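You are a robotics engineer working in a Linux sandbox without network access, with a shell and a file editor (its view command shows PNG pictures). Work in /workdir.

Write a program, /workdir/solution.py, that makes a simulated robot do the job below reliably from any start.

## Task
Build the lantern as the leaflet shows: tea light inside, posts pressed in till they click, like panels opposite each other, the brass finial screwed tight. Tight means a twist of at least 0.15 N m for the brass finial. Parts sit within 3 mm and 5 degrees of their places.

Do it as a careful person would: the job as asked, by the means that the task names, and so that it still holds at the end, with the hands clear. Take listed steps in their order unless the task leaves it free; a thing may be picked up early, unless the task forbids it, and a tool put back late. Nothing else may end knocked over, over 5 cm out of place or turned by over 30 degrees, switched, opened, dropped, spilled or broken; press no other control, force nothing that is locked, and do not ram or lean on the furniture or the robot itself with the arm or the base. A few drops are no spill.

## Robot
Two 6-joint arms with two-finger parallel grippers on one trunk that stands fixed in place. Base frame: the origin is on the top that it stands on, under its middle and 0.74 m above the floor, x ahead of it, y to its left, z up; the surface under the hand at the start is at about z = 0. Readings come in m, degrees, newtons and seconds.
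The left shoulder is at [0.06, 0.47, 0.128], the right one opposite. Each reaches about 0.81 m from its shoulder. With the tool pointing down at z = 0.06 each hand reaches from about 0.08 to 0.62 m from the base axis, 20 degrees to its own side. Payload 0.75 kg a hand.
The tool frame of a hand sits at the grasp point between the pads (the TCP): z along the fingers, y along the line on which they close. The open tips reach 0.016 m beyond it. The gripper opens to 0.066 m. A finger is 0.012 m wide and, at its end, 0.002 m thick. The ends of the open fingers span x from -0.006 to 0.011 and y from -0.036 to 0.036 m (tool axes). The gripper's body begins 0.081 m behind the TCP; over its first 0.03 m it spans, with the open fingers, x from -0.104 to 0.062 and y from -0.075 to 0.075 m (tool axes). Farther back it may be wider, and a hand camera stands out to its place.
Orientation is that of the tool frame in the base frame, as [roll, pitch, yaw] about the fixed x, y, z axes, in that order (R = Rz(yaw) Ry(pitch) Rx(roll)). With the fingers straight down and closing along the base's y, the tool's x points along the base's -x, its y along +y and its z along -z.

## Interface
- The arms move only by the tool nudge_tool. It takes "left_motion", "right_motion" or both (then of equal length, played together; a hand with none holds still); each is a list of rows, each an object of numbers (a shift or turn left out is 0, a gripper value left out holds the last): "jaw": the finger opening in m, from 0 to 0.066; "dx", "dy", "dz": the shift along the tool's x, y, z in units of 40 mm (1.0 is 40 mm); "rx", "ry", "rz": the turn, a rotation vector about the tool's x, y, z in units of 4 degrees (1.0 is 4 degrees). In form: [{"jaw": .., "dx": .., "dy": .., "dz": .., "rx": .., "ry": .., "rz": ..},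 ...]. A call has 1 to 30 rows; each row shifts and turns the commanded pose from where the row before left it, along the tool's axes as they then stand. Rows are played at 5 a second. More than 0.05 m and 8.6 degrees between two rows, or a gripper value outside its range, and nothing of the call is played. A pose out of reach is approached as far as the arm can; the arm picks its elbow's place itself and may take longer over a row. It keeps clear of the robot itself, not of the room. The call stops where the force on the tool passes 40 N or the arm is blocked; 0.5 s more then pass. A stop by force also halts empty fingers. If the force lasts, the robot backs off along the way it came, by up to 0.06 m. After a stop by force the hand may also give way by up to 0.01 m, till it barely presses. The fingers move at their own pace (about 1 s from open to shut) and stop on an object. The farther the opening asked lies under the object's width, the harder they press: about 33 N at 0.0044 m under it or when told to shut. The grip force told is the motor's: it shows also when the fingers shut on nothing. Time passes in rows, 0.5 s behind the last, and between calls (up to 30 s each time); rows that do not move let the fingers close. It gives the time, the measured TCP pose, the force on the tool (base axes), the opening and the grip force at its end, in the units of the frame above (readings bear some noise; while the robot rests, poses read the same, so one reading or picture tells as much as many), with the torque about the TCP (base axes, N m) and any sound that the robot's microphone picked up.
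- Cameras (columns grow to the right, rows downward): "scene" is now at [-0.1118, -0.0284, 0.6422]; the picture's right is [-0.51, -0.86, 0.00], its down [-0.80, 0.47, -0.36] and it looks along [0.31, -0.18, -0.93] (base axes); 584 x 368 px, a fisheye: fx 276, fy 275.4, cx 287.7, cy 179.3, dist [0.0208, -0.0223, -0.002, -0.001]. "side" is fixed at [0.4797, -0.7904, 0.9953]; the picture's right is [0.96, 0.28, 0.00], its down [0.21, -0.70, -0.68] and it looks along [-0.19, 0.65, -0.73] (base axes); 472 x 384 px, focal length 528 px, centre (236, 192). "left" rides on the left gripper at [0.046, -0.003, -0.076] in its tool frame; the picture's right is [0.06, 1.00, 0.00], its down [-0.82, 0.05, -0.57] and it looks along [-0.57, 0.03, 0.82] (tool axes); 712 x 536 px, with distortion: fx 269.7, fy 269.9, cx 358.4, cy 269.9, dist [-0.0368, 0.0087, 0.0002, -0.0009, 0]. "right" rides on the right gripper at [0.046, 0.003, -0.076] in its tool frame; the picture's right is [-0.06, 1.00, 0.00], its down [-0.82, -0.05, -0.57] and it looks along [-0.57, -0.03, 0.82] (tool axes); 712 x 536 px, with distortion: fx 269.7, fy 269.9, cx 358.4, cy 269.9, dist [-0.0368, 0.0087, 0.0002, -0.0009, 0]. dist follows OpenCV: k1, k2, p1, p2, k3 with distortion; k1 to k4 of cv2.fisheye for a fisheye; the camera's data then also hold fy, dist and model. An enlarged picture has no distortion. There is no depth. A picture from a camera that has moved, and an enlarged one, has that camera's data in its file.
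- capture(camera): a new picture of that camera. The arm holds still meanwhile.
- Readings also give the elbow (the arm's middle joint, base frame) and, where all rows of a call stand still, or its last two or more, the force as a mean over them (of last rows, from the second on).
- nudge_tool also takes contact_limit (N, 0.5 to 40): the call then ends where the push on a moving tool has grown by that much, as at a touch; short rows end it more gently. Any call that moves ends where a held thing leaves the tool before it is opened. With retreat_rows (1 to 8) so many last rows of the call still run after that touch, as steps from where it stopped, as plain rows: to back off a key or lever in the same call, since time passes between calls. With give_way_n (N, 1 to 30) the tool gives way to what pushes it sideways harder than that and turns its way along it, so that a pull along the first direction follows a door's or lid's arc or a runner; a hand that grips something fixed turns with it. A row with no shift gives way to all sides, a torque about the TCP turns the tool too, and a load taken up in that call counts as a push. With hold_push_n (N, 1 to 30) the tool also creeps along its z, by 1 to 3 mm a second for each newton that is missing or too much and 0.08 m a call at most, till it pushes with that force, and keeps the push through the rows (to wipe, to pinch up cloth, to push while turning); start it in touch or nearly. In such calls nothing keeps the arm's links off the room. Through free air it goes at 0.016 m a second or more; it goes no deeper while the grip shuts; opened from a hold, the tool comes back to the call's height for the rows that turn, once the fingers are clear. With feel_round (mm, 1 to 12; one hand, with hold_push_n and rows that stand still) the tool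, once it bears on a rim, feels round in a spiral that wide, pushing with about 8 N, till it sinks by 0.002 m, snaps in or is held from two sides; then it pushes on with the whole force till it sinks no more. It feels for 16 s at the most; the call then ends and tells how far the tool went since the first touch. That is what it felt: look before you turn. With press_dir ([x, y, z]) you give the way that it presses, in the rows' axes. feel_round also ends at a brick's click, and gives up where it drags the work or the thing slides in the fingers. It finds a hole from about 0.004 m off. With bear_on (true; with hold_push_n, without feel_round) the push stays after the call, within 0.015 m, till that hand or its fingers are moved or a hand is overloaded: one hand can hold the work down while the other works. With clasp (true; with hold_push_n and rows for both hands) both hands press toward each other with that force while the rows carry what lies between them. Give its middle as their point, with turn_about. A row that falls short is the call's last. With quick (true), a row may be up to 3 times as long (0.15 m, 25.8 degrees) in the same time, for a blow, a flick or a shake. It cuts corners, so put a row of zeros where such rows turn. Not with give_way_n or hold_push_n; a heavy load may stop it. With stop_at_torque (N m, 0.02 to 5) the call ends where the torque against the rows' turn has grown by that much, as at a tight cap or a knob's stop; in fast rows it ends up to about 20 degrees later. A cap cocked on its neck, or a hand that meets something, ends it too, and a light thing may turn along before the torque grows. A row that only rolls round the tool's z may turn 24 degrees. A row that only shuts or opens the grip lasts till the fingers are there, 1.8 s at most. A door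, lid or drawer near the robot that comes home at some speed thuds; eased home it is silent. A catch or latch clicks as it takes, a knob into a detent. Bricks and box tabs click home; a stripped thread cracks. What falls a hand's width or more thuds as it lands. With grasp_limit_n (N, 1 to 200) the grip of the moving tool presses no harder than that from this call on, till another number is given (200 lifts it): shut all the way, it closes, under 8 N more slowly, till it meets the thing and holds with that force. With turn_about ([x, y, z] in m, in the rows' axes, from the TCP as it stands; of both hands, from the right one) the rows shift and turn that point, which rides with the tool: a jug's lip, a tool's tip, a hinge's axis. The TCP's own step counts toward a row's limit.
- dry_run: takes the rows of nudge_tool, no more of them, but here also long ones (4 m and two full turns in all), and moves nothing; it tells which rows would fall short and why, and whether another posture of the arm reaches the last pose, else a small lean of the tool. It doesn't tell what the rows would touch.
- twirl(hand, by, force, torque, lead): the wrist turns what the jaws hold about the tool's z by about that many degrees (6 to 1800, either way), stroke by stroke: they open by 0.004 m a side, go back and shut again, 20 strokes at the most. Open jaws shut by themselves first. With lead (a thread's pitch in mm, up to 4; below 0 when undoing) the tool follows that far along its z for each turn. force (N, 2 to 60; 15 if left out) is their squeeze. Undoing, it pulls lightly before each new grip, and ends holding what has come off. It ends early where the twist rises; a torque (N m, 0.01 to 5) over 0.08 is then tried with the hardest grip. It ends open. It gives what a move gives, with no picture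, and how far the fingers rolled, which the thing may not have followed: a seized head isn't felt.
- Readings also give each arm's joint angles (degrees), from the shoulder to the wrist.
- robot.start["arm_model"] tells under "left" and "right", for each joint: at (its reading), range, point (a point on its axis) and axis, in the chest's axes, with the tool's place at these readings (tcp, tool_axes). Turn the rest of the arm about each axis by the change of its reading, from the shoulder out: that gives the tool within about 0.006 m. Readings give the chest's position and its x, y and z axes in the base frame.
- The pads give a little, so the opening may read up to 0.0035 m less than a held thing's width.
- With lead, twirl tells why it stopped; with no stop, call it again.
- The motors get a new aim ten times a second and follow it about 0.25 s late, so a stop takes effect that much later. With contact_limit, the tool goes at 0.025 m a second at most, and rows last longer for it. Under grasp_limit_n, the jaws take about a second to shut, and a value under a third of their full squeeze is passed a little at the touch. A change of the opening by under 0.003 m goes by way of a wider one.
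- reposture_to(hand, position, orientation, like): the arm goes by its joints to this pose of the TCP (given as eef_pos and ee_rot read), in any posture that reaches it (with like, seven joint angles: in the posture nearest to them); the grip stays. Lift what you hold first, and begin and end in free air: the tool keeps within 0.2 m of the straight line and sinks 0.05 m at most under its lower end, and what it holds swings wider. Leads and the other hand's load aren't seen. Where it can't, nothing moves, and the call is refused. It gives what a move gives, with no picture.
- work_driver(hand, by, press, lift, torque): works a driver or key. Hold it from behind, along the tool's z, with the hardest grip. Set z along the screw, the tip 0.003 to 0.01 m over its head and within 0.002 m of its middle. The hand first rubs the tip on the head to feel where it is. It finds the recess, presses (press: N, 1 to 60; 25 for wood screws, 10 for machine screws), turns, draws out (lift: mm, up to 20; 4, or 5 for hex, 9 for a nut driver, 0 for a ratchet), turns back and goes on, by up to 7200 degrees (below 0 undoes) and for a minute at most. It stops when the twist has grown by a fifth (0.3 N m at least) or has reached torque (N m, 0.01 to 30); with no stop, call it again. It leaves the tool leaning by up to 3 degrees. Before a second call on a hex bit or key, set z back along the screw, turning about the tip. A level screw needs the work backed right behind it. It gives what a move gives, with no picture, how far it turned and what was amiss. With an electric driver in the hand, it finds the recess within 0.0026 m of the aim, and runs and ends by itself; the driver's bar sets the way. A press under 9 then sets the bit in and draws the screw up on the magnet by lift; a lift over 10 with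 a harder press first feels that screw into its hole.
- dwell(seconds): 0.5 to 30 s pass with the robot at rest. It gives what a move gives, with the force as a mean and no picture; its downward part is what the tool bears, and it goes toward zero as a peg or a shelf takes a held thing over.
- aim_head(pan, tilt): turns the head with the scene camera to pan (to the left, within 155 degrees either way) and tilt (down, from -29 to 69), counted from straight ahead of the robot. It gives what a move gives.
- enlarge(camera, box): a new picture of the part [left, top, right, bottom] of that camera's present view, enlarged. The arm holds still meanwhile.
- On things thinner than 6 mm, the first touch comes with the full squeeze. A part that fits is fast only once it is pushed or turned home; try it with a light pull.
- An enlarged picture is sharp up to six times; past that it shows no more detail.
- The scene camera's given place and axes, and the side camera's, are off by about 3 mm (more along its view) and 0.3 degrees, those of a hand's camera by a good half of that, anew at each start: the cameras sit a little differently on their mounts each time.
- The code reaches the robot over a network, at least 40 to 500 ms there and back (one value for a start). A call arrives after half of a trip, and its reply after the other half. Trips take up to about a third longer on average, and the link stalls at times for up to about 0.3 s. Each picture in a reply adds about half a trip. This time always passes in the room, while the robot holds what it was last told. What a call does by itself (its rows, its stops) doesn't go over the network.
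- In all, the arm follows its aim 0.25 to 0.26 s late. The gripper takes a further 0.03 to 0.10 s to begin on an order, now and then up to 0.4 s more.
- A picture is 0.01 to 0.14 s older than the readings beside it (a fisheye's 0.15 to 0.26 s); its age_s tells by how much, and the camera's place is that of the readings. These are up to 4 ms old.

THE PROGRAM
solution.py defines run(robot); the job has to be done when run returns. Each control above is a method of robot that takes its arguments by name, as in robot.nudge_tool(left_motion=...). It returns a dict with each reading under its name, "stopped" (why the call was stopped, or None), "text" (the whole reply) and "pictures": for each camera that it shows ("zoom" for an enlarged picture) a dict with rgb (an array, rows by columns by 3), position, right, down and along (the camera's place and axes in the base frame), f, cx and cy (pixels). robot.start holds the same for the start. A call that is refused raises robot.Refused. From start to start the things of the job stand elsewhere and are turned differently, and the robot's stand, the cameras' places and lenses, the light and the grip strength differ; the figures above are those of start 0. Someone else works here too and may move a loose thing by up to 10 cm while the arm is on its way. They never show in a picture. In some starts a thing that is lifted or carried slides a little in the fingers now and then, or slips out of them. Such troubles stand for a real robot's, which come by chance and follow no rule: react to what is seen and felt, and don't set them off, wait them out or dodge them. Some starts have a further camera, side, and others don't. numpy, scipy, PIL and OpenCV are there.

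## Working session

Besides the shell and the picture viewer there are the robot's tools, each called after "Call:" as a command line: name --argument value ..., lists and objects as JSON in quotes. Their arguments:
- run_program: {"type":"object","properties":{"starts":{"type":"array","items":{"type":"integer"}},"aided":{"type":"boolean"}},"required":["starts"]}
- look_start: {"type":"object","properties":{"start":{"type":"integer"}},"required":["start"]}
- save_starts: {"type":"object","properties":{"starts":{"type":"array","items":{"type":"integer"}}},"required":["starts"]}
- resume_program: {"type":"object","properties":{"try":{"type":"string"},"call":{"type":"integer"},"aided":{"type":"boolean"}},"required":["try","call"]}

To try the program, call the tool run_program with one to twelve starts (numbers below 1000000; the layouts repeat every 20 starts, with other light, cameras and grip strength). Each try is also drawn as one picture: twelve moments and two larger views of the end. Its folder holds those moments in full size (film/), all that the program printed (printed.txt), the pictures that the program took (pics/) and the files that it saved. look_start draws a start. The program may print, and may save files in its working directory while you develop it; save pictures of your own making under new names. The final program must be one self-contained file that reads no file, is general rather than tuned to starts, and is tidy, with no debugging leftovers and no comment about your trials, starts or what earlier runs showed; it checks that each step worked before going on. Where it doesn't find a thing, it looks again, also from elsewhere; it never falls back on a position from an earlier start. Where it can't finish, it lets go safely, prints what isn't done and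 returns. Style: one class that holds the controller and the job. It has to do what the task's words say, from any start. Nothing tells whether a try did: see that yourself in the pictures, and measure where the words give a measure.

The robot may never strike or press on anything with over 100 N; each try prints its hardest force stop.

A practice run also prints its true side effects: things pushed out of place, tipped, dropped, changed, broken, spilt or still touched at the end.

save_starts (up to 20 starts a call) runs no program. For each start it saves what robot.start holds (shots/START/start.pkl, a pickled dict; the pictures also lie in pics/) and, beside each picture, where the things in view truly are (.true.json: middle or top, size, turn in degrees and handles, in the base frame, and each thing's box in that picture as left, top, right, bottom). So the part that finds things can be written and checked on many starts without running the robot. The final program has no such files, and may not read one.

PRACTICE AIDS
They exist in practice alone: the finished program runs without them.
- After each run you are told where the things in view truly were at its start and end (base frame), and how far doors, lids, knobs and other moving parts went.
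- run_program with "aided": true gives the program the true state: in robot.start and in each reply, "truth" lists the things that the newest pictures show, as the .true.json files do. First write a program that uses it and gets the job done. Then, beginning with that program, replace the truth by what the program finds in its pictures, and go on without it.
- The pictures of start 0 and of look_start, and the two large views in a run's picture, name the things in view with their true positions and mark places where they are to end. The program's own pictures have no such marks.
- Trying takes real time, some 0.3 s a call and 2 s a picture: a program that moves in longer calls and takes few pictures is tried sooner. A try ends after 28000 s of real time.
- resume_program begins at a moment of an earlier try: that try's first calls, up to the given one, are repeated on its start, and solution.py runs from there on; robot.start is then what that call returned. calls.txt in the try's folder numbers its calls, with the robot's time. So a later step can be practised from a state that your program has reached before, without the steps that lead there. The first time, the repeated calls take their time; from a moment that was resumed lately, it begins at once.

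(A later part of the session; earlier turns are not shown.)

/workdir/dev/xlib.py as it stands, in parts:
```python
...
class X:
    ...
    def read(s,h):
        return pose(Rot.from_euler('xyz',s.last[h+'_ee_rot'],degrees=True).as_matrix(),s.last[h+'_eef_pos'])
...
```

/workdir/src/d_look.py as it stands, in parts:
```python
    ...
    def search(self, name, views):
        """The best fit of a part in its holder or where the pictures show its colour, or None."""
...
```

Call:
run_program --starts '[700,701,703,705,706,707,709,711,713,715,716,717]'

```text
start 700: the program ran to its end; ended at 927 s after 547 calls; force stops 0; side effects: none; picture: runs/037_start700/film.png
truly, at the start (base frame, m): battery tea light middle [0.275, 0.234, 0.029], turned -39.0 degrees; copper tree panel middle [0.208, -0.25, 0.061], turned -90.0 degrees; gold sunburst panel middle [0.26, -0.25, 0.061], turned -90.0 degrees; copper tree panel middle [0.312, -0.25, 0.061], turned -90.0 degrees; gold sunburst panel middle [0.364, -0.25, 0.061], turned -90.0 degrees; lantern roof middle [0.402, 0.165, 0.038], turned -179.0 degrees; copper roof step middle [0.434, -0.092, 0.015], turned -108.0 degrees; black roof step middle [0.403, -0.208, 0.015], turned -126.0 degrees; grooved post middle [0.215, 0.125, 0.071], turned -90.0 degrees; grooved post middle [0.27, 0.125, 0.071], turned -90.0 degrees; grooved post middle [0.215, 0.18, 0.071], turned -90.0 degrees; grooved post middle [0.27, 0.18, 0.071], turned -90.0 degrees; brass finial middle [0.139, -0.082, 0.018], turned -174.0 degrees; lantern base middle [0.265, -0.045, 0.02], turned -90.0 degrees; lantern project board middle [0.315, -0.045, 0.015], turned -90.0 degrees; lantern leaflet middle [0.579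, -0.036, 0.133], turned -90.0 degrees
truly, at the end (base frame, m): battery tea light middle [0.265, -0.045, 0.041], turned -9.0 degrees; copper tree panel middle [0.265, 0.003, 0.083], turned 179.0 degrees; gold sunburst panel middle [0.313, -0.045, 0.083], turned -91.0 degrees; copper tree panel middle [0.265, -0.093, 0.083], turned 179.0 degrees; gold sunburst panel middle [0.217, -0.044, 0.083], turned -91.0 degrees; lantern roof middle [0.265, -0.045, 0.165], turned 89.0 degrees; copper roof step middle [0.265, -0.045, 0.164], turned -92.0 degrees; black roof step middle [0.265, -0.044, 0.176], turned 178.0 degrees; grooved post middle [0.313, -0.093, 0.083], turned -90.0 degrees; grooved post middle [0.217, -0.093, 0.083], turned -90.0 degrees; grooved post middle [0.313, 0.003, 0.083], turned 180.0 degrees; grooved post middle [0.217, 0.003, 0.083], turned -90.0 degrees; brass finial middle [0.265, -0.045, 0.2], turned 58.0 degrees; red t-shirt middle [0.4, 0.379, 0.039]; blue t-shirt middle [0.409, -0.459, 0.038]; grey shirt tray middle [0.405, -0.465, 0.025], turned -90.0 degrees
real 2113

start 701: the program ran to its end; ended at 995 s after 584 calls; force stops 0; side effects: none; picture: runs/037_start701/film.png
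truly, at the start (base frame, m): battery tea light middle [0.31, -0.112, 0.029], turned -65.0 degrees; copper tree panel middle [0.158, -0.2, 0.061], turned -90.0 degrees; gold sunburst panel middle [0.21, -0.2, 0.061], turned -90.0 degrees; copper tree panel middle [0.262, -0.2, 0.061], turned -90.0 degrees; gold sunburst panel middle [0.314, -0.2, 0.061], turned -90.0 degrees; lantern roof middle [0.347, 0.245, 0.038], turned -85.0 degrees; copper roof step middle [0.384, 0.053, 0.015], turned -44.0 degrees; black roof step middle [0.255, 0.137, 0.015], turned 15.0 degrees; grooved post middle [0.165, 0.175, 0.071], turned -90.0 degrees; grooved post middle [0.22, 0.175, 0.071], turned -90.0 degrees; grooved post middle [0.165, 0.23, 0.071], turned -90.0 degrees; grooved post middle [0.22, 0.23, 0.071], turned -90.0 degrees; brass finial middle [0.31, 0.11, 0.027], turned 3.0 degrees; lantern project board middle [0.265, 0.005, 0.015], turned -90.0 degrees; lantern leaflet middle [0.53, 0.019, 0.133], turned -90.0 degrees; lantern base middle [0.215, 0.005, 0.02], turned -90.0 degrees
truly, at the end (base frame, m): battery tea light middle [0.216, 0.006, 0.041], turned -97.0 degrees; copper tree panel middle [0.215, 0.054, 0.083], turned 0.0 degrees; gold sunburst panel middle [0.263, 0.006, 0.083], turned -91.0 degrees; copper tree panel middle [0.215, -0.042, 0.083], turned 180.0 degrees; gold sunburst panel middle [0.167, 0.006, 0.083], turned -90.0 degrees; lantern roof middle [0.215, 0.006, 0.165], turned 179.0 degrees; copper roof step middle [0.215, 0.006, 0.164], turned -1.0 degrees; black roof step middle [0.215, 0.006, 0.176], turned 89.0 degrees; grooved post middle [0.263, -0.042, 0.083], turned -89.0 degrees; grooved post middle [0.167, 0.054, 0.083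], turned -90.0 degrees; grooved post middle [0.167, -0.042, 0.083], turned -180.0 degrees; grooved post middle [0.263, 0.054, 0.083], turned -90.0 degrees; brass finial middle [0.215, 0.006, 0.2], turned -64.0 degrees; blue t-shirt middle [0.359, -0.409, 0.038]; red t-shirt middle [0.35, 0.429, 0.039]; grey shirt tray middle [0.355, -0.415, 0.025], turned -90.0 degrees
real 2267

start 703: the program ran to its end; ended at 929 s after 573 calls; force stops 0; side effects: none; picture: runs/037_start703/film.png
truly, at the start (base frame, m): battery tea light middle [0.416, -0.076, 0.029], turned 41.0 degrees; copper tree panel middle [0.208, -0.25, 0.061], turned -90.0 degrees; gold sunburst panel middle [0.26, -0.25, 0.061], turned -90.0 degrees; copper tree panel middle [0.312, -0.25, 0.061], turned -90.0 degrees; gold sunburst panel middle [0.364, -0.25, 0.061], turned -90.0 degrees; lantern roof middle [0.376, 0.122, 0.038], turned 8.0 degrees; copper roof step middle [0.388, 0.0, 0.015], turned -118.0 degrees; black roof step middle [0.401, -0.242, 0.015], turned -169.0 degrees; grooved post middle [0.215, 0.125, 0.071], turned -90.0 degrees; grooved post middle [0.27, 0.125, 0.071], turned -90.0 degrees; grooved post middle [0.215, 0.18, 0.071], turned -90.0 degrees; grooved post middle [0.27, 0.18, 0.071], turned -90.0 degrees; brass finial middle [0.398, -0.332, 0.027], turned -35.0 degrees; lantern base middle [0.265, -0.045, 0.02], turned -90.0 degrees; lantern project board middle [0.315, -0.045, 0.015], turned -90.0 degrees; lantern leaflet middle [0.575, -0.045, 0.133], turned -90.0 degrees
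truly, at the end (base frame, m): battery tea light middle [0.265, -0.045, 0.041], turned 54.0 degrees; copper tree panel middle [0.265, 0.002, 0.083], turned 180.0 degrees; gold sunburst panel middle [0.312, -0.046, 0.083], turned -90.0 degrees; copper tree panel middle [0.264, -0.094, 0.083], turned 180.0 degrees; gold sunburst panel middle [0.217, -0.045, 0.083], turned -90.0 degrees; lantern roof middle [0.265, -0.046, 0.165], turned 0.0 degrees; copper roof step middle [0.264, -0.046, 0.164], turned -90.0 degrees; black roof step middle [0.265, -0.046, 0.176], turned 90.0 degrees; grooved post middle [0.313, -0.094, 0.083], turned -90.0 degrees; grooved post middle [0.217, -0.094, 0.083], turned -90.0 degrees; grooved post middle [0.313, 0.002, 0.083], turned 179.0 degrees; grooved post middle [0.217, 0.002, 0.083], turned -90.0 degrees; brass finial middle [0.265, -0.046, 0.2], turned -44.0 degrees; blue t-shirt middle [0.409, -0.46, 0.038]; red t-shirt middle [0.4, 0.379, 0.039]; grey shirt tray middle [0.405, -0.465, 0.025], turned -90.0 degrees
real 2155

start 705: the program ran to its end; ended at 963 s after 580 calls; force stops 0; side effects: none; picture: runs/037_start705/film.png
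truly, at the start (base frame, m): battery tea light middle [0.179, 0.159, 0.029], turned -71.0 degrees; copper tree panel middle [0.158, -0.15, 0.061], turned -90.0 degrees; gold sunburst panel middle [0.21, -0.15, 0.061], turned -90.0 degrees; copper tree panel middle [0.262, -0.15, 0.061], turned -90.0 degrees; gold sunburst panel middle [0.314, -0.15, 0.061], turned -90.0 degrees; lantern roof middle [0.337, 0.277, 0.038], turned -87.0 degrees; copper roof step middle [0.346, -0.062, 0.015], turned 165.0 degrees; black roof step middle [0.394, 0.006, 0.015], turned 160.0 degrees; grooved post middle [0.165, 0.225, 0.071], turned -90.0 degrees; grooved post middle [0.22, 0.225, 0.071], turned -90.0 degrees; grooved post middle [0.165, 0.28, 0.071], turned -90.0 degrees; grooved post middle [0.22, 0.28, 0.071], turned -90.0 degrees; brass finial middle [0.205, -0.234, 0.027], turned -147.0 degrees; lantern leaflet middle [0.525, 0.055, 0.133], turned -90.0 degrees; lantern project board middle [0.265, 0.055, 0.015], turned -90.0 degrees; lantern base middle [0.215, 0.055, 0.02], turned -90.0 degrees
truly, at the end (base frame, m): battery tea light middle [0.215, 0.056, 0.041], turned -85.0 degrees; copper tree panel middle [0.215, 0.103, 0.083], turned -1.0 degrees; gold sunburst panel middle [0.263, 0.055, 0.083], turned -91.0 degrees; copper tree panel middle [0.215, 0.007, 0.083], turned 179.0 degrees; gold sunburst panel middle [0.167, 0.055, 0.083], turned -91.0 degrees; lantern roof middle [0.215, 0.055, 0.165], turned -91.0 degrees; copper roof step middle [0.215, 0.055, 0.164], turned 179.0 degrees; black roof step middle [0.215, 0.055, 0.176], turned 179.0 degrees; grooved post middle [0.263, 0.103, 0.083], turned 180.0 degrees; grooved post middle [0.167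, 0.103, 0.083], turned -90.0 degrees; grooved post middle [0.167, 0.007, 0.083], turned -90.0 degrees; grooved post middle [0.263, 0.007, 0.083], turned -90.0 degrees; brass finial middle [0.215, 0.055, 0.2], turned 99.0 degrees; red t-shirt middle [0.35, 0.479, 0.039]; blue t-shirt middle [0.359, -0.36, 0.038]; grey shirt tray middle [0.355, -0.365, 0.025], turned -90.0 degrees
real 2220

start 706: the program ran to its end; ended at 1288 s after 660 calls; force stops 0; side effects: none; picture: runs/037_start706/film.png
truly, at the start (base frame, m): battery tea light middle [0.15, -0.075, 0.025], turned -85.0 degrees; copper tree panel middle [0.208, -0.2, 0.061], turned -90.0 degrees; gold sunburst panel middle [0.26, -0.2, 0.061], turned -90.0 degrees; copper tree panel middle [0.312, -0.2, 0.061], turned -90.0 degrees; gold sunburst panel middle [0.364, -0.2, 0.061], turned -90.0 degrees; lantern roof middle [0.382, 0.193, 0.038], turned 17.0 degrees; copper roof step middle [0.432, -0.041, 0.015], turned -100.0 degrees; black roof step middle [0.251, -0.111, 0.015], turned -102.0 degrees; grooved post middle [0.215, 0.175, 0.071], turned -90.0 degrees; grooved post middle [0.27, 0.175, 0.071], turned -90.0 degrees; grooved post middle [0.215, 0.23, 0.071], turned -90.0 degrees; grooved post middle [0.27, 0.23, 0.071], turned -90.0 degrees; brass finial middle [0.444, -0.244, 0.027], turned -99.0 degrees; lantern base middle [0.265, 0.005, 0.02], turned -90.0 degrees; lantern project board middle [0.315, 0.005, 0.015], turned -90.0 degrees; blue t-shirt middle [0.409, -0.41, 0.038]
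truly, at the end (base frame, m): battery tea light middle [0.266, 0.001, 0.041], turned -10.0 degrees; copper tree panel middle [0.267, 0.051, 0.083], turned -1.0 degrees; gold sunburst panel middle [0.314, 0.001, 0.083], turned -92.0 degrees; copper tree panel middle [0.264, -0.045, 0.083], turned 179.0 degrees; gold sunburst panel middle [0.218, 0.004, 0.083], turned -91.0 degrees; lantern roof middle [0.266, 0.002, 0.165], turned -2.0 degrees; copper roof step middle [0.265, 0.003, 0.164], turned -92.0 degrees; black roof step middle [0.265, 0.003, 0.176], turned 177.0 degrees; grooved post middle [0.313, -0.047, 0.083], turned 179.0 degrees; grooved post middle [0.219, 0.051, 0.083], turned 179.0 degrees; grooved post middle [0.217, -0.044, 0.083], turned 179.0 degrees; grooved post middle [0.315, 0.049, 0.083], turned -91.0 degrees; brass finial middle [0.266, 0.002, 0.2], turned 127.0 degrees; red t-shirt middle [0.4, 0.429, 0.039]; blue t-shirt middle [0.409, -0.41, 0.038]; grey shirt tray middle [0.405, -0.415, 0.025], turned -90.0 degrees
real 2657

start 707: the program ran to its end; ended at 1132 s after 666 calls; force stops 0; side effects: none; picture: runs/037_start707/film.png
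truly, at the start (base frame, m): battery tea light middle [0.336, 0.116, 0.029], turned -64.0 degrees; copper tree panel middle [0.258, -0.2, 0.061], turned -90.0 degrees; gold sunburst panel middle [0.31, -0.2, 0.061], turned -90.0 degrees; copper tree panel middle [0.362, -0.2, 0.061], turned -90.0 degrees; gold sunburst panel middle [0.414, -0.2, 0.061], turned -90.0 degrees; lantern roof middle [0.437, 0.227, 0.038], turned -87.0 degrees; copper roof step middle [0.2, -0.097, 0.012], turned -68.0 degrees; black roof step middle [0.235, 0.107, 0.015], turned 38.0 degrees; grooved post middle [0.265, 0.175, 0.071], turned -90.0 degrees; grooved post middle [0.32, 0.175, 0.071], turned -90.0 degrees; grooved post middle [0.265, 0.23, 0.071], turned -90.0 degrees; grooved post middle [0.32, 0.23, 0.071], turned -90.0 degrees; brass finial middle [0.177, -0.157, 0.009], turned 98.0 degrees; lantern base middle [0.315, 0.005, 0.02], turned -90.0 degrees; lantern project board middle [0.365, 0.005, 0.015], turned -90.0 degrees; lantern leaflet middle [0.625, 0.005, 0.133], turned -90.0 degrees
truly, at the end (base frame, m): battery tea light middle [0.315, 0.007, 0.041], turned -77.0 degrees; copper tree panel middle [0.316, 0.054, 0.083], turned -1.0 degrees; gold sunburst panel middle [0.363, 0.005, 0.083], turned -91.0 degrees; copper tree panel middle [0.315, -0.042, 0.083], turned 179.0 degrees; gold sunburst panel middle [0.267, 0.006, 0.083], turned -91.0 degrees; lantern roof middle [0.315, 0.006, 0.165], turned 179.0 degrees; copper roof step middle [0.315, 0.007, 0.164], turned -1.0 degrees; black roof step middle [0.315, 0.007, 0.176], turned -2.0 degrees; grooved post middle [0.363, 0.053, 0.083], turned 180.0 degrees; grooved post middle [0.267, 0.054,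 0.083], turned -90.0 degrees; grooved post middle [0.267, -0.042, 0.083], turned -90.0 degrees; grooved post middle [0.363, -0.043, 0.083], turned -90.0 degrees; brass finial middle [0.315, 0.006, 0.2], turned 84.0 degrees; red t-shirt middle [0.45, 0.429, 0.039]; blue t-shirt middle [0.459, -0.409, 0.038]; grey shirt tray middle [0.455, -0.415, 0.025], turned -90.0 degrees
real 2480

start 709: the program ran to its end; ended at 1095 s after 575 calls; force stops 0; side effects: none; picture: runs/037_start709/film.png
truly, at the start (base frame, m): battery tea light middle [0.149, -0.069, 0.025], turned -149.0 degrees; copper tree panel middle [0.208, -0.15, 0.061], turned -90.0 degrees; gold sunburst panel middle [0.26, -0.15, 0.061], turned -90.0 degrees; copper tree panel middle [0.312, -0.15, 0.061], turned -90.0 degrees; gold sunburst panel middle [0.364, -0.15, 0.061], turned -90.0 degrees; lantern roof middle [0.37, 0.252, 0.038], turned -1.0 degrees; copper roof step middle [0.438, 0.062, 0.015], turned -1.0 degrees; black roof step middle [0.203, 0.334, 0.015], turned 51.0 degrees; grooved post middle [0.215, 0.225, 0.071], turned -90.0 degrees; grooved post middle [0.27, 0.225, 0.071], turned -90.0 degrees; grooved post middle [0.215, 0.28, 0.071], turned -90.0 degrees; grooved post middle [0.27, 0.28, 0.071], turned -90.0 degrees; brass finial middle [0.451, -0.191, 0.027], turned 152.0 degrees; lantern base middle [0.265, 0.055, 0.02], turned -90.0 degrees; lantern project board middle [0.315, 0.055, 0.015], turned -90.0 degrees; lantern leaflet middle [0.581, 0.068, 0.133], turned -90.0 degrees
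truly, at the end (base frame, m): battery tea light middle [0.264, 0.055, 0.041], turned 134.0 degrees; copper tree panel middle [0.265, 0.102, 0.083], turned -1.0 degrees; gold sunburst panel middle [0.312, 0.053, 0.083], turned -91.0 degrees; copper tree panel middle [0.264, 0.006, 0.083], turned 179.0 degrees; gold sunburst panel middle [0.216, 0.055, 0.083], turned -91.0 degrees; lantern roof middle [0.264, 0.054, 0.165], turned -91.0 degrees; copper roof step middle [0.265, 0.054, 0.164], turned -91.0 degrees; black roof step middle [0.265, 0.054, 0.176], turned 88.0 degrees; grooved post middle [0.312, 0.102, 0.083], turned 180.0 degrees; grooved post middle [0.216, 0.102, 0.083], turned -90.0 degrees; grooved post middle [0.312, 0.006, 0.083], turned -91.0 degrees; grooved post middle [0.216, 0.006, 0.083], turned -90.0 degrees; brass finial middle [0.264, 0.054, 0.2], turned -150.0 degrees; red t-shirt middle [0.4, 0.479, 0.039]; blue t-shirt middle [0.409, -0.36, 0.038]; white shirt tray middle [0.405, 0.475, 0.025], turned -90.0 degrees
real 2380

start 711: the program ran to its end; ended at 1258 s after 610 calls; force stops 0; side effects: none; picture: runs/037_start711/film.png
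truly, at the start (base frame, m): battery tea light middle [0.359, -0.111, 0.029], turned 45.0 degrees; copper tree panel middle [0.258, -0.2, 0.061], turned -90.0 degrees; gold sunburst panel middle [0.31, -0.2, 0.061], turned -90.0 degrees; copper tree panel middle [0.362, -0.2, 0.061], turned -90.0 degrees; gold sunburst panel middle [0.414, -0.2, 0.061], turned -90.0 degrees; lantern roof middle [0.437, 0.227, 0.038], turned -87.0 degrees; copper roof step middle [0.418, -0.043, 0.015], turned -94.0 degrees; black roof step middle [0.466, -0.202, 0.015], turned -153.0 degrees; grooved post middle [0.265, 0.175, 0.071], turned -90.0 degrees; grooved post middle [0.32, 0.175, 0.071], turned -90.0 degrees; grooved post middle [0.265, 0.23, 0.071], turned -90.0 degrees; grooved post middle [0.32, 0.23, 0.071], turned -90.0 degrees; brass finial middle [0.098, -0.186, 0.018], turned -168.0 degrees; lantern base middle [0.315, 0.005, 0.02], turned -90.0 degrees; lantern project board middle [0.365, 0.005, 0.015], turned -90.0 degrees; lantern leaflet middle [0.625, 0.005, 0.133], turned -90.0 degrees
truly, at the end (base frame, m): battery tea light middle [0.315, 0.002, 0.041], turned 144.0 degrees; copper tree panel middle [0.316, 0.051, 0.083], turned -2.0 degrees; gold sunburst panel middle [0.363, 0.002, 0.083], turned -92.0 degrees; copper tree panel middle [0.314, -0.045, 0.083], turned 178.0 degrees; gold sunburst panel middle [0.267, 0.005, 0.083], turned -92.0 degrees; lantern roof middle [0.315, 0.003, 0.165], turned 178.0 degrees; copper roof step middle [0.315, 0.003, 0.164], turned -2.0 degrees; black roof step middle [0.315, 0.003, 0.176], turned -93.0 degrees; grooved post middle [0.361, -0.047, 0.083], turned 178.0 degrees; grooved post middle [0.269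, 0.053, 0.083], turned 178.0 degrees; grooved post middle [0.265, -0.043, 0.083], turned 178.0 degrees; grooved post middle [0.365, 0.049, 0.083], turned -92.0 degrees; brass finial middle [0.315, 0.003, 0.2], turned 58.0 degrees; red t-shirt middle [0.45, 0.429, 0.039]; blue t-shirt middle [0.459, -0.409, 0.038]; grey shirt tray middle [0.455, -0.415, 0.025], turned -90.0 degrees
real 2523

start 713: the program ran to its end; ended at 1001 s after 609 calls; force stops 0; side effects: none; picture: runs/037_start713/film.png
truly, at the start (base frame, m): battery tea light middle [0.176, -0.099, 0.029], turned -177.0 degrees; copper tree panel middle [0.208, -0.2, 0.061], turned -90.0 degrees; gold sunburst panel middle [0.26, -0.2, 0.061], turned -90.0 degrees; copper tree panel middle [0.312, -0.2, 0.061], turned -90.0 degrees; gold sunburst panel middle [0.364, -0.2, 0.061], turned -90.0 degrees; lantern roof middle [0.387, 0.227, 0.038], turned -87.0 degrees; copper roof step middle [0.409, 0.117, 0.015], turned 0.0 degrees; black roof step middle [0.153, -0.01, 0.012], turned -51.0 degrees; grooved post middle [0.215, 0.175, 0.071], turned -90.0 degrees; grooved post middle [0.27, 0.175, 0.071], turned -90.0 degrees; grooved post middle [0.215, 0.23, 0.071], turned -90.0 degrees; grooved post middle [0.27, 0.23, 0.071], turned -90.0 degrees; brass finial middle [0.34, -0.117, 0.027], turned 87.0 degrees; lantern base middle [0.265, 0.005, 0.02], turned -90.0 degrees; lantern project board middle [0.315, 0.005, 0.015], turned -90.0 degrees; blue t-shirt middle [0.409, -0.41, 0.038]
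truly, at the end (base frame, m): battery tea light middle [0.267, 0.0, 0.041], turned -165.0 degrees; copper tree panel middle [0.269, 0.048, 0.083], turned -3.0 degrees; gold sunburst panel middle [0.315, -0.001, 0.083], turned -92.0 degrees; copper tree panel middle [0.265, -0.047, 0.083], turned 177.0 degrees; gold sunburst panel middle [0.219, 0.002, 0.083], turned -92.0 degrees; lantern roof middle [0.267, 0.0, 0.165], turned -93.0 degrees; copper roof step middle [0.266, 0.0, 0.164], turned -3.0 degrees; black roof step middle [0.266, 0.0, 0.176], turned 87.0 degrees; grooved post middle [0.317, 0.046, 0.083], turned 178.0 degrees; grooved post middle [0.221, 0.051, 0.083], turned -92.0 degrees; grooved post middle [0.313, -0.049, 0.083], turned -93.0 degrees; grooved post middle [0.217, -0.045, 0.083], turned -92.0 degrees; brass finial middle [0.267, 0.0, 0.2], turned -45.0 degrees; red t-shirt middle [0.4, 0.429, 0.039]; blue t-shirt middle [0.409, -0.41, 0.038]; white shirt tray middle [0.405, 0.425, 0.025], turned -90.0 degrees
real 2369

start 715: the program ran to its end; ended at 1012 s after 619 calls; force stops 0; side effects: none; picture: runs/037_start715/film.png
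truly, at the start (base frame, m): battery tea light middle [0.161, 0.231, 0.02], turned -85.0 degrees; copper tree panel middle [0.258, -0.2, 0.061], turned -90.0 degrees; gold sunburst panel middle [0.31, -0.2, 0.061], turned -90.0 degrees; copper tree panel middle [0.362, -0.2, 0.061], turned -90.0 degrees; gold sunburst panel middle [0.414, -0.2, 0.061], turned -90.0 degrees; lantern roof middle [0.437, 0.227, 0.038], turned -87.0 degrees; copper roof step middle [0.478, 0.007, 0.015], turned 151.0 degrees; black roof step middle [0.34, 0.269, 0.015], turned -170.0 degrees; grooved post middle [0.265, 0.175, 0.071], turned -90.0 degrees; grooved post middle [0.32, 0.175, 0.071], turned -90.0 degrees; grooved post middle [0.265, 0.23, 0.071], turned -90.0 degrees; grooved post middle [0.32, 0.23, 0.071], turned -90.0 degrees; brass finial middle [0.238, 0.12, 0.027], turned 160.0 degrees; lantern base middle [0.315, 0.005, 0.02], turned -90.0 degrees; lantern project board middle [0.365, 0.005, 0.015], turned -90.0 degrees; red t-shirt middle [0.45, 0.429, 0.039]
truly, at the end (base frame, m): battery tea light middle [0.315, 0.006, 0.041], turned -55.0 degrees; copper tree panel middle [0.315, 0.053, 0.083], turned 0.0 degrees; gold sunburst panel middle [0.363, 0.005, 0.083], turned -91.0 degrees; copper tree panel middle [0.315, -0.042, 0.083], turned 180.0 degrees; gold sunburst panel middle [0.267, 0.005, 0.083], turned -90.0 degrees; lantern roof middle [0.315, 0.005, 0.165], turned 179.0 degrees; copper roof step middle [0.315, 0.006, 0.164], turned 88.0 degrees; black roof step middle [0.315, 0.006, 0.176], turned 178.0 degrees; grooved post middle [0.363, 0.053, 0.083], turned -180.0 degrees; grooved post middle [0.267, 0.053, 0.083], turned -90.0 degrees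; grooved post middle [0.363, -0.043, 0.083], turned -90.0 degrees; grooved post middle [0.267, -0.043, 0.083], turned -90.0 degrees; brass finial middle [0.315, 0.005, 0.2], turned 43.0 degrees; blue t-shirt middle [0.459, -0.409, 0.038]; red t-shirt middle [0.45, 0.429, 0.039]; grey shirt tray middle [0.455, -0.415, 0.025], turned -90.0 degrees
real 2265

start 716: the program ran to its end; ended at 1158 s after 658 calls; force stops 0; side effects: none; picture: runs/037_start716/film.png
truly, at the start (base frame, m): battery tea light middle [0.218, 0.335, 0.029], turned -122.0 degrees; copper tree panel middle [0.158, -0.15, 0.061], turned -90.0 degrees; gold sunburst panel middle [0.21, -0.15, 0.061], turned -90.0 degrees; copper tree panel middle [0.262, -0.15, 0.061], turned -90.0 degrees; gold sunburst panel middle [0.314, -0.15, 0.061], turned -90.0 degrees; lantern roof middle [0.337, 0.277, 0.038], turned -87.0 degrees; copper roof step middle [0.172, -0.051, 0.015], turned -97.0 degrees; black roof step middle [0.393, 0.157, 0.015], turned -22.0 degrees; grooved post middle [0.165, 0.225, 0.071], turned -90.0 degrees; grooved post middle [0.22, 0.225, 0.071], turned -90.0 degrees; grooved post middle [0.165, 0.28, 0.071], turned -90.0 degrees; grooved post middle [0.22, 0.28, 0.071], turned -90.0 degrees; brass finial middle [0.075, 0.021, 0.009], turned 36.0 degrees; lantern project board middle [0.265, 0.055, 0.015], turned -90.0 degrees; lantern base middle [0.215, 0.055, 0.02], turned -90.0 degrees; lantern leaflet middle [0.525, 0.055, 0.133], turned -90.0 degrees
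truly, at the end (base frame, m): battery tea light middle [0.218, 0.052, 0.041], turned -73.0 degrees; copper tree panel middle [0.216, 0.1, 0.083], turned 1.0 degrees; gold sunburst panel middle [0.265, 0.053, 0.083], turned -89.0 degrees; copper tree panel middle [0.218, 0.004, 0.083], turned -179.0 degrees; gold sunburst panel middle [0.169, 0.051, 0.083], turned -89.0 degrees; lantern roof middle [0.218, 0.052, 0.165], turned -179.0 degrees; copper roof step middle [0.218, 0.052, 0.164], turned -89.0 degrees; black roof step middle [0.218, 0.052, 0.176], turned -90.0 degrees; grooved post middle [0.264, 0.101, 0.083], turned -179.0 degrees; grooved post middle [0.168, 0.099, 0.083], turned -88.0 degrees; grooved post middle [0.171, 0.003, 0.083], turned -88.0 degrees; grooved post middle [0.267, 0.005, 0.083], turned -89.0 degrees; brass finial middle [0.218, 0.052, 0.2], turned -3.0 degrees; red t-shirt middle [0.35, 0.479, 0.039]; blue t-shirt middle [0.359, -0.36, 0.038]; white shirt tray middle [0.355, 0.475, 0.025], turned -90.0 degrees
real 2534

start 717: the program ran to its end; ended at 1126 s after 629 calls; force stops 0; side effects: none; picture: runs/037_start717/film.png
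truly, at the start (base frame, m): battery tea light middle [0.168, 0.154, 0.029], turned 153.0 degrees; copper tree panel middle [0.208, -0.2, 0.061], turned -90.0 degrees; gold sunburst panel middle [0.26, -0.2, 0.061], turned -90.0 degrees; copper tree panel middle [0.312, -0.2, 0.061], turned -90.0 degrees; gold sunburst panel middle [0.364, -0.2, 0.061], turned -90.0 degrees; lantern roof middle [0.387, 0.227, 0.038], turned -87.0 degrees; copper roof step middle [0.272, 0.115, 0.015], turned -153.0 degrees; black roof step middle [0.365, -0.002, 0.015], turned 165.0 degrees; grooved post middle [0.215, 0.175, 0.071], turned -90.0 degrees; grooved post middle [0.27, 0.175, 0.071], turned -90.0 degrees; grooved post middle [0.215, 0.23, 0.071], turned -90.0 degrees; grooved post middle [0.27, 0.23, 0.071], turned -90.0 degrees; brass finial middle [0.356, 0.1, 0.027], turned 0.0 degrees; lantern project board middle [0.315, 0.005, 0.015], turned -90.0 degrees; lantern base middle [0.265, 0.005, 0.02], turned -90.0 degrees; lantern leaflet middle [0.575, 0.005, 0.133], turned -90.0 degrees
truly, at the end (base frame, m): battery tea light middle [0.265, 0.006, 0.041], turned 93.0 degrees; copper tree panel middle [0.266, 0.053, 0.083], turned -1.0 degrees; gold sunburst panel middle [0.313, 0.005, 0.083], turned -91.0 degrees; copper tree panel middle [0.265, -0.042, 0.083], turned 180.0 degrees; gold sunburst panel middle [0.217, 0.006, 0.083], turned -91.0 degrees; lantern roof middle [0.265, 0.005, 0.165], turned 179.0 degrees; copper roof step middle [0.265, 0.005, 0.164], turned -1.0 degrees; black roof step middle [0.265, 0.005, 0.176], turned 89.0 degrees; grooved post middle [0.313, 0.053, 0.083], turned 180.0 degrees; grooved post middle [0.217, 0.054, 0.083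], turned -90.0 degrees; grooved post middle [0.313, -0.043, 0.083], turned -91.0 degrees; grooved post middle [0.217, -0.042, 0.083], turned -90.0 degrees; brass finial middle [0.265, 0.005, 0.2], turned -137.0 degrees; red t-shirt middle [0.4, 0.429, 0.039]; blue t-shirt middle [0.409, -0.409, 0.038]; grey shirt tray middle [0.405, -0.415, 0.025], turned -90.0 degrees
real 2455
```

```bash
cd /workdir; for f in runs/037_*/; do echo $f $(grep -E "END|MISHAP|STOP" $f/notes.txt | cut -c1-150) presses $(grep -c PRESS $f/notes.txt); done; grep -h HEARD runs/037_*/notes.txt | sed 's/.*HEARD//' | sed 's/[0-9.]\+/N/g' | sort | uniq -c | sort -rn | head; for f in runs/037_*/; do echo $f; grep TIGHTEN $f/notes.txt | tail -2 | sed 's/  */ /g' | rev | cut -c1-90 | rev; done
```

```text
runs/037_start700/ [547 927s] END 4 0 {'slips': np.int64(0)} 0.22 presses 4
runs/037_start701/ [584 995s] END 4 0 {'slips': np.int64(1)} 0.24 presses 4
runs/037_start703/ [310 486s] MISHAP the roof doesn't sit in its place [573 929s] END 4 0 {'mishaps': 1, 'slips': np.int64(0)} 0.23 presses 4
runs/037_start705/ [580 963s] END 4 0 {'slips': np.int64(1)} 0.24 presses 7
runs/037_start706/ [660 1288s] END 4 0 {'slips': np.int64(1)} 0.26 presses 16
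runs/037_start707/ [666 1132s] END 4 0 {'shifts': 1, 'slips': np.int64(2)} 0.22 presses 5
runs/037_start709/ [575 1095s] END 4 0 {'shifts': 1, 'slips': np.int64(0)} 0.28 presses 4
runs/037_start711/ [610 1258s] END 4 0 {'slips': np.int64(1)} 0.3 presses 8
runs/037_start713/ [609 1001s] END 4 0 {'slips': np.int64(0)} 0.29 presses 10
runs/037_start715/ [619 1012s] END 4 0 {'slips': np.int64(0)} 0.23 presses 4
runs/037_start716/ [658 1158s] END 4 0 {'shifts': 1, 'slips': np.int64(1)} 0.27 presses 7
runs/037_start717/ [629 1126s] END 4 0 {'slips': np.int64(1)} 0.21 presses 6
    137  snap
     73  pop
      8  pop, pop
      3  snap, pop
      1  pop, snap
runs/037_start700/
runs/037_start701/
runs/037_start703/
runs/037_start705/
runs/037_start706/
runs/037_start707/
runs/037_start709/
runs/037_start711/
runs/037_start713/
runs/037_start715/
runs/037_start716/
runs/037_start717/bash: rev: command not found
bash: rev: command not found
bash: rev: command not found
bash: rev: command not found
bash: rev: command not found
bash: rev: command not found
bash: rev: command not found
bash: rev: command not found
bash: rev: command not found
bash: rev: command not found
bash: rev: command not found
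bash: rev: command not found
bash: rev: command not found
bash: rev: command not found
bash: rev: command not found
bash: rev: command not found
bash: rev: command not found
bash: rev: command not found
bash: rev: command not found
bash: rev: command not found
bash: rev: command not found
bash: rev: command not found
bash: rev: command not found
bash: rev: command not found
```

View /workdir/runs/037_start713/film.png

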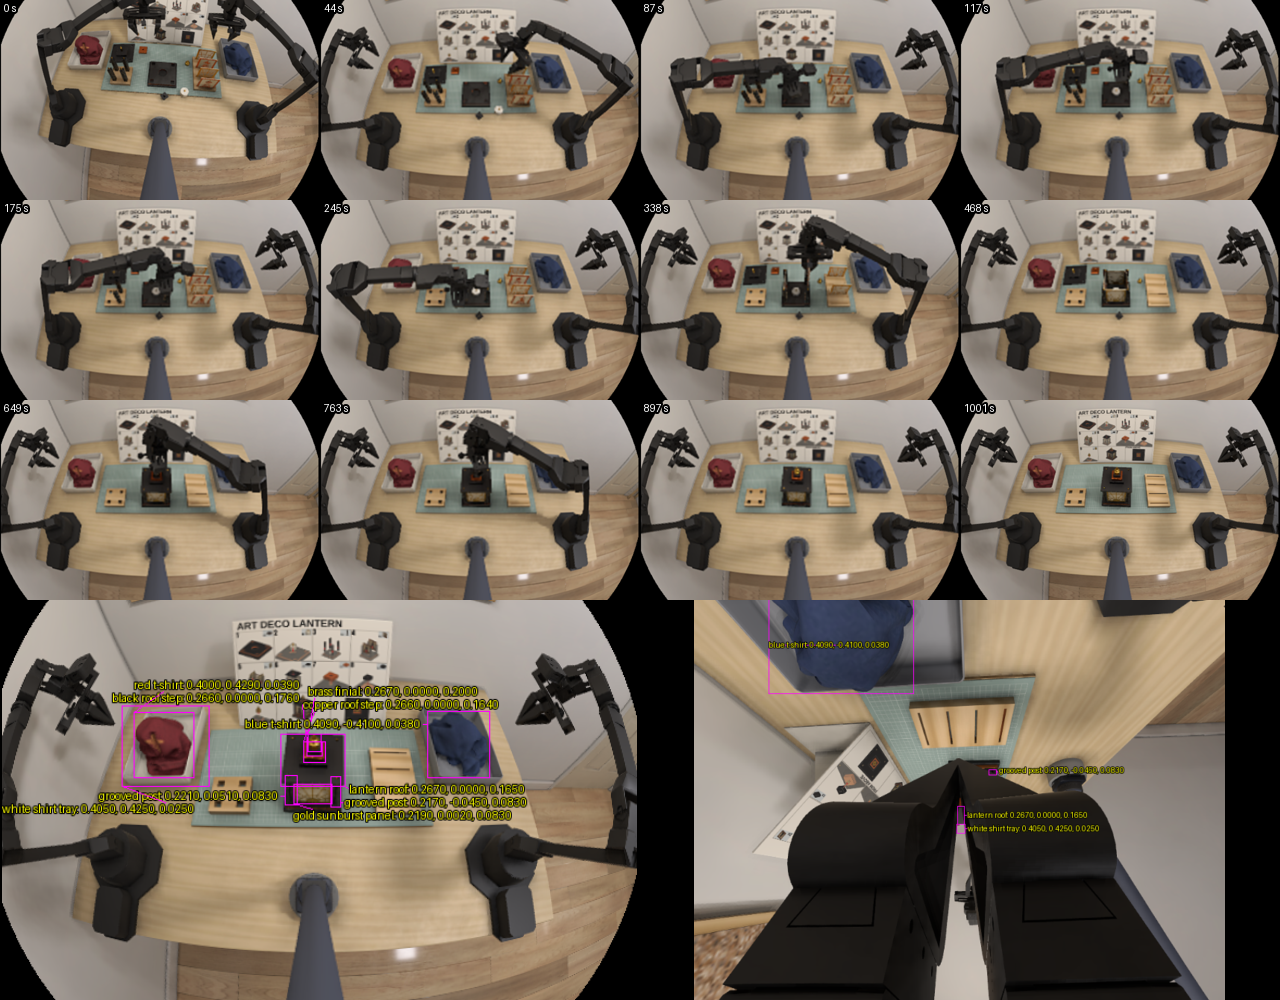

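```bash
cd /workdir; cat > dev/sumr.py <<'E'
import sys,glob,re
for d in sorted(glob.glob(f'/workdir/runs/{sys.argv[1]}_*')):
    t=open(d+'/notes.txt').read().replace('\n ',' ')
    L=t.split('\n'); out=[]; last=None
    for l in L:
        m=re.search(r'fit (base|roof) \[([^\]]*)\]',l)
        if m and '**' not in l:
            v=[float(x) for x in m[2].split()]
            if abs(v[0])<30 and abs(v[1])<30 and (m[1]=='base' or abs(v[2]-137.5)<2.5): last=v
        if 'checkpoint' in l or 'END' in l: out.append('%.0f,%.0f,%.0f'%(last[0],last[1],(last[5]+45)%90-45))
    print(d[-3:],' | '.join(out))
    if len(sys.argv)>2:
        for l in [l for l in L if 'TIGHTEN' in l][-3:]:
            m=re.search(r'TIGHTEN (\S+) \[([^\]]*)\] (\S+)',l); print('     ',m[1],' '.join(m[2].split()[-9:]),'->',m[3])
E
python3 dev/sumr.py 037 1
```

```text
700 -0,0,0 | 0,1,0 | 0,1,0 | 0,0,0 | 0,0,-0 | -0,0,-0 | -0,0,-0 | 0,0,-0 | -0,0,-0 | -1,0,0 | -0,-0,0 | -1,1,0 | -0,1,-1 | -0,0,-1
      0.11 0.06 0.09 0.07 0.08 0.11 0.14 0.17 0.2 0.25 -> 0.225
701 -0,0,0 | 0,1,0 | 0,0,0 | 0,0,0 | 0,0,0 | 0,0,0 | 0,0,0 | 0,0,0 | 0,0,-0 | -0,1,0 | -1,1,0 | -0,1,0 | -0,2,-1 | -0,1,-1
      0.13 -0.03 0.02 0.09 0.09 0.13 0.09 0.08 0.08 0.14 -> 0.11
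      0.13 0. 0.1 0.09 0.03 0.08 0.1 0.17 0.24 0.25 -> 0.245
703 -0,-0,0 | -0,0,0 | -0,0,0 | -0,0,0 | -0,-0,0 | -0,0,0 | -0,0,0 | -0,0,0 | -0,0,0 | -1,1,-0 | -1,0,0 | -0,0,0 | -0,-1,-0 | -1,-1,-0
      0.15 0.02 0. 0.06 0.03 -0.01 0.09 0.13 0.19 0.26 -> 0.225
705 0,1,-0 | 0,0,0 | 0,0,0 | 0,0,0 | 0,0,0 | 0,0,0 | 0,0,0 | 0,0,0 | 0,0,-0 | -1,1,-0 | 0,1,-0 | -0,0,-0 | -0,0,-1 | 0,0,-1
      0.13 -0.02 0.02 -0.04 0.11 0.13 0.19 0.2 0.2 0.27 -> 0.235
706 -0,0,0 | 0,0,-0 | 0,0,-0 | 0,0,0 | 0,-0,-0 | -0,-0,0 | 0,-0,-0 | 0,-0,-0 | -0,-0,0 | -1,0,-0 | -0,0,0 | -0,-0,0 | 1,-3,-2 | 1,-2,-2
      0.15 0.06 0.04 0.04 0.12 0.12 0.17 0.03 0.23 0.29 -> 0.26
707 0,0,-0 | 1,-0,-0 | 0,0,-1 | 0,-0,-0 | 0,-0,-0 | -0,-0,-0 | 0,-0,-0 | 1,-0,-0 | 0,-0,-1 | -0,0,-0 | 0,-0,-0 | -1,0,-0 | 0,2,-1 | 0,1,-1
      0.12 0.02 -0.02 0.03 0.1 0.13 0.11 0.14 0.12 0.23 -> 0.175
      0.12 0. 0.18 0.11 0.15 0.1 0.16 0.15 -> 0.175
      0.12 0. 0.25 0.2 -> 0.225
709 -1,-1,-0 | -1,-1,0 | -0,-1,-0 | -1,-1,-0 | -1,-1,-0 | -1,-1,-0 | -1,-1,-0 | -0,-1,0 | -1,-1,-0 | -1,-1,0 | -1,-0,0 | -1,-0,0 | -1,-1,-1 | -1,-1,-1
      0.14 0.01 0.05 0.04 0.05 0.15 0.12 0.16 0.28 0.28 -> 0.28
711 -1,-1,0 | -1,-1,0 | -1,0,-1 | -1,0,-1 | -1,0,-0 | -1,0,-0 | -1,0,-0 | -1,0,-0 | -1,0,-1 | -2,1,-1 | -1,0,-1 | -1,-0,-1 | 1,-2,-2 | 0,-2,-2
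      0.12 0.05 0.1 0.07 0.13 0.11 0.16 0.03 0.3 0.29 -> 0.295
713 0,0,0 | 0,0,0 | 0,0,-0 | 0,-0,0 | 0,0,0 | 0,-0,0 | 0,-0,0 | 0,-0,0 | 0,-0,0 | -0,-0,-0 | 1,1,-0 | 0,1,0 | 1,-5,-3 | 2,-4,-3
      0.14 0.06 0.09 0.08 0.06 0.11 0.08 0.12 0.24 0.34 -> 0.29
715 -0,0,0 | 0,0,0 | 0,0,-0 | 0,-0,0 | 0,-0,0 | -0,-0,0 | 0,-0,0 | 0,-0,0 | 0,-0,0 | 0,0,0 | -0,0,-0 | -0,0,0 | -0,1,-1 | -0,1,-1
      0.11 0.02 0.02 0. 0.08 0.08 0.09 0.05 0.2 0.26 -> 0.23
716 0,0,0 | 0,0,-0 | 0,-0,-0 | 0,-0,-0 | 0,-0,-0 | 0,-0,-0 | 0,-0,-0 | 0,-0,-0 | 0,-0,-0 | 2,-3,2 | 3,-2,2 | 2,-3,2 | 2,-3,1 | 2,-3,1
      0.13 0. -0.02 0.01 0.11 0.1 0.16 0.12 0.12 0.11 -> 0.14
      0.13 0. 0.18 0.15 0.25 0.29 -> 0.27
717 0,0,0 | 0,0,0 | 0,0,-0 | 0,0,-0 | 0,-0,-0 | 0,-0,-0 | 0,-0,-0 | 0,-0,-0 | 0,-0,-0 | -0,-0,-0 | 0,-0,-0 | -0,0,-0 | -0,1,-1 | -0,1,-1
      0.12 0.07 0.06 0.06 0.12 0.17 0.22 0.2 0.07 0.16 -> 0.21
```

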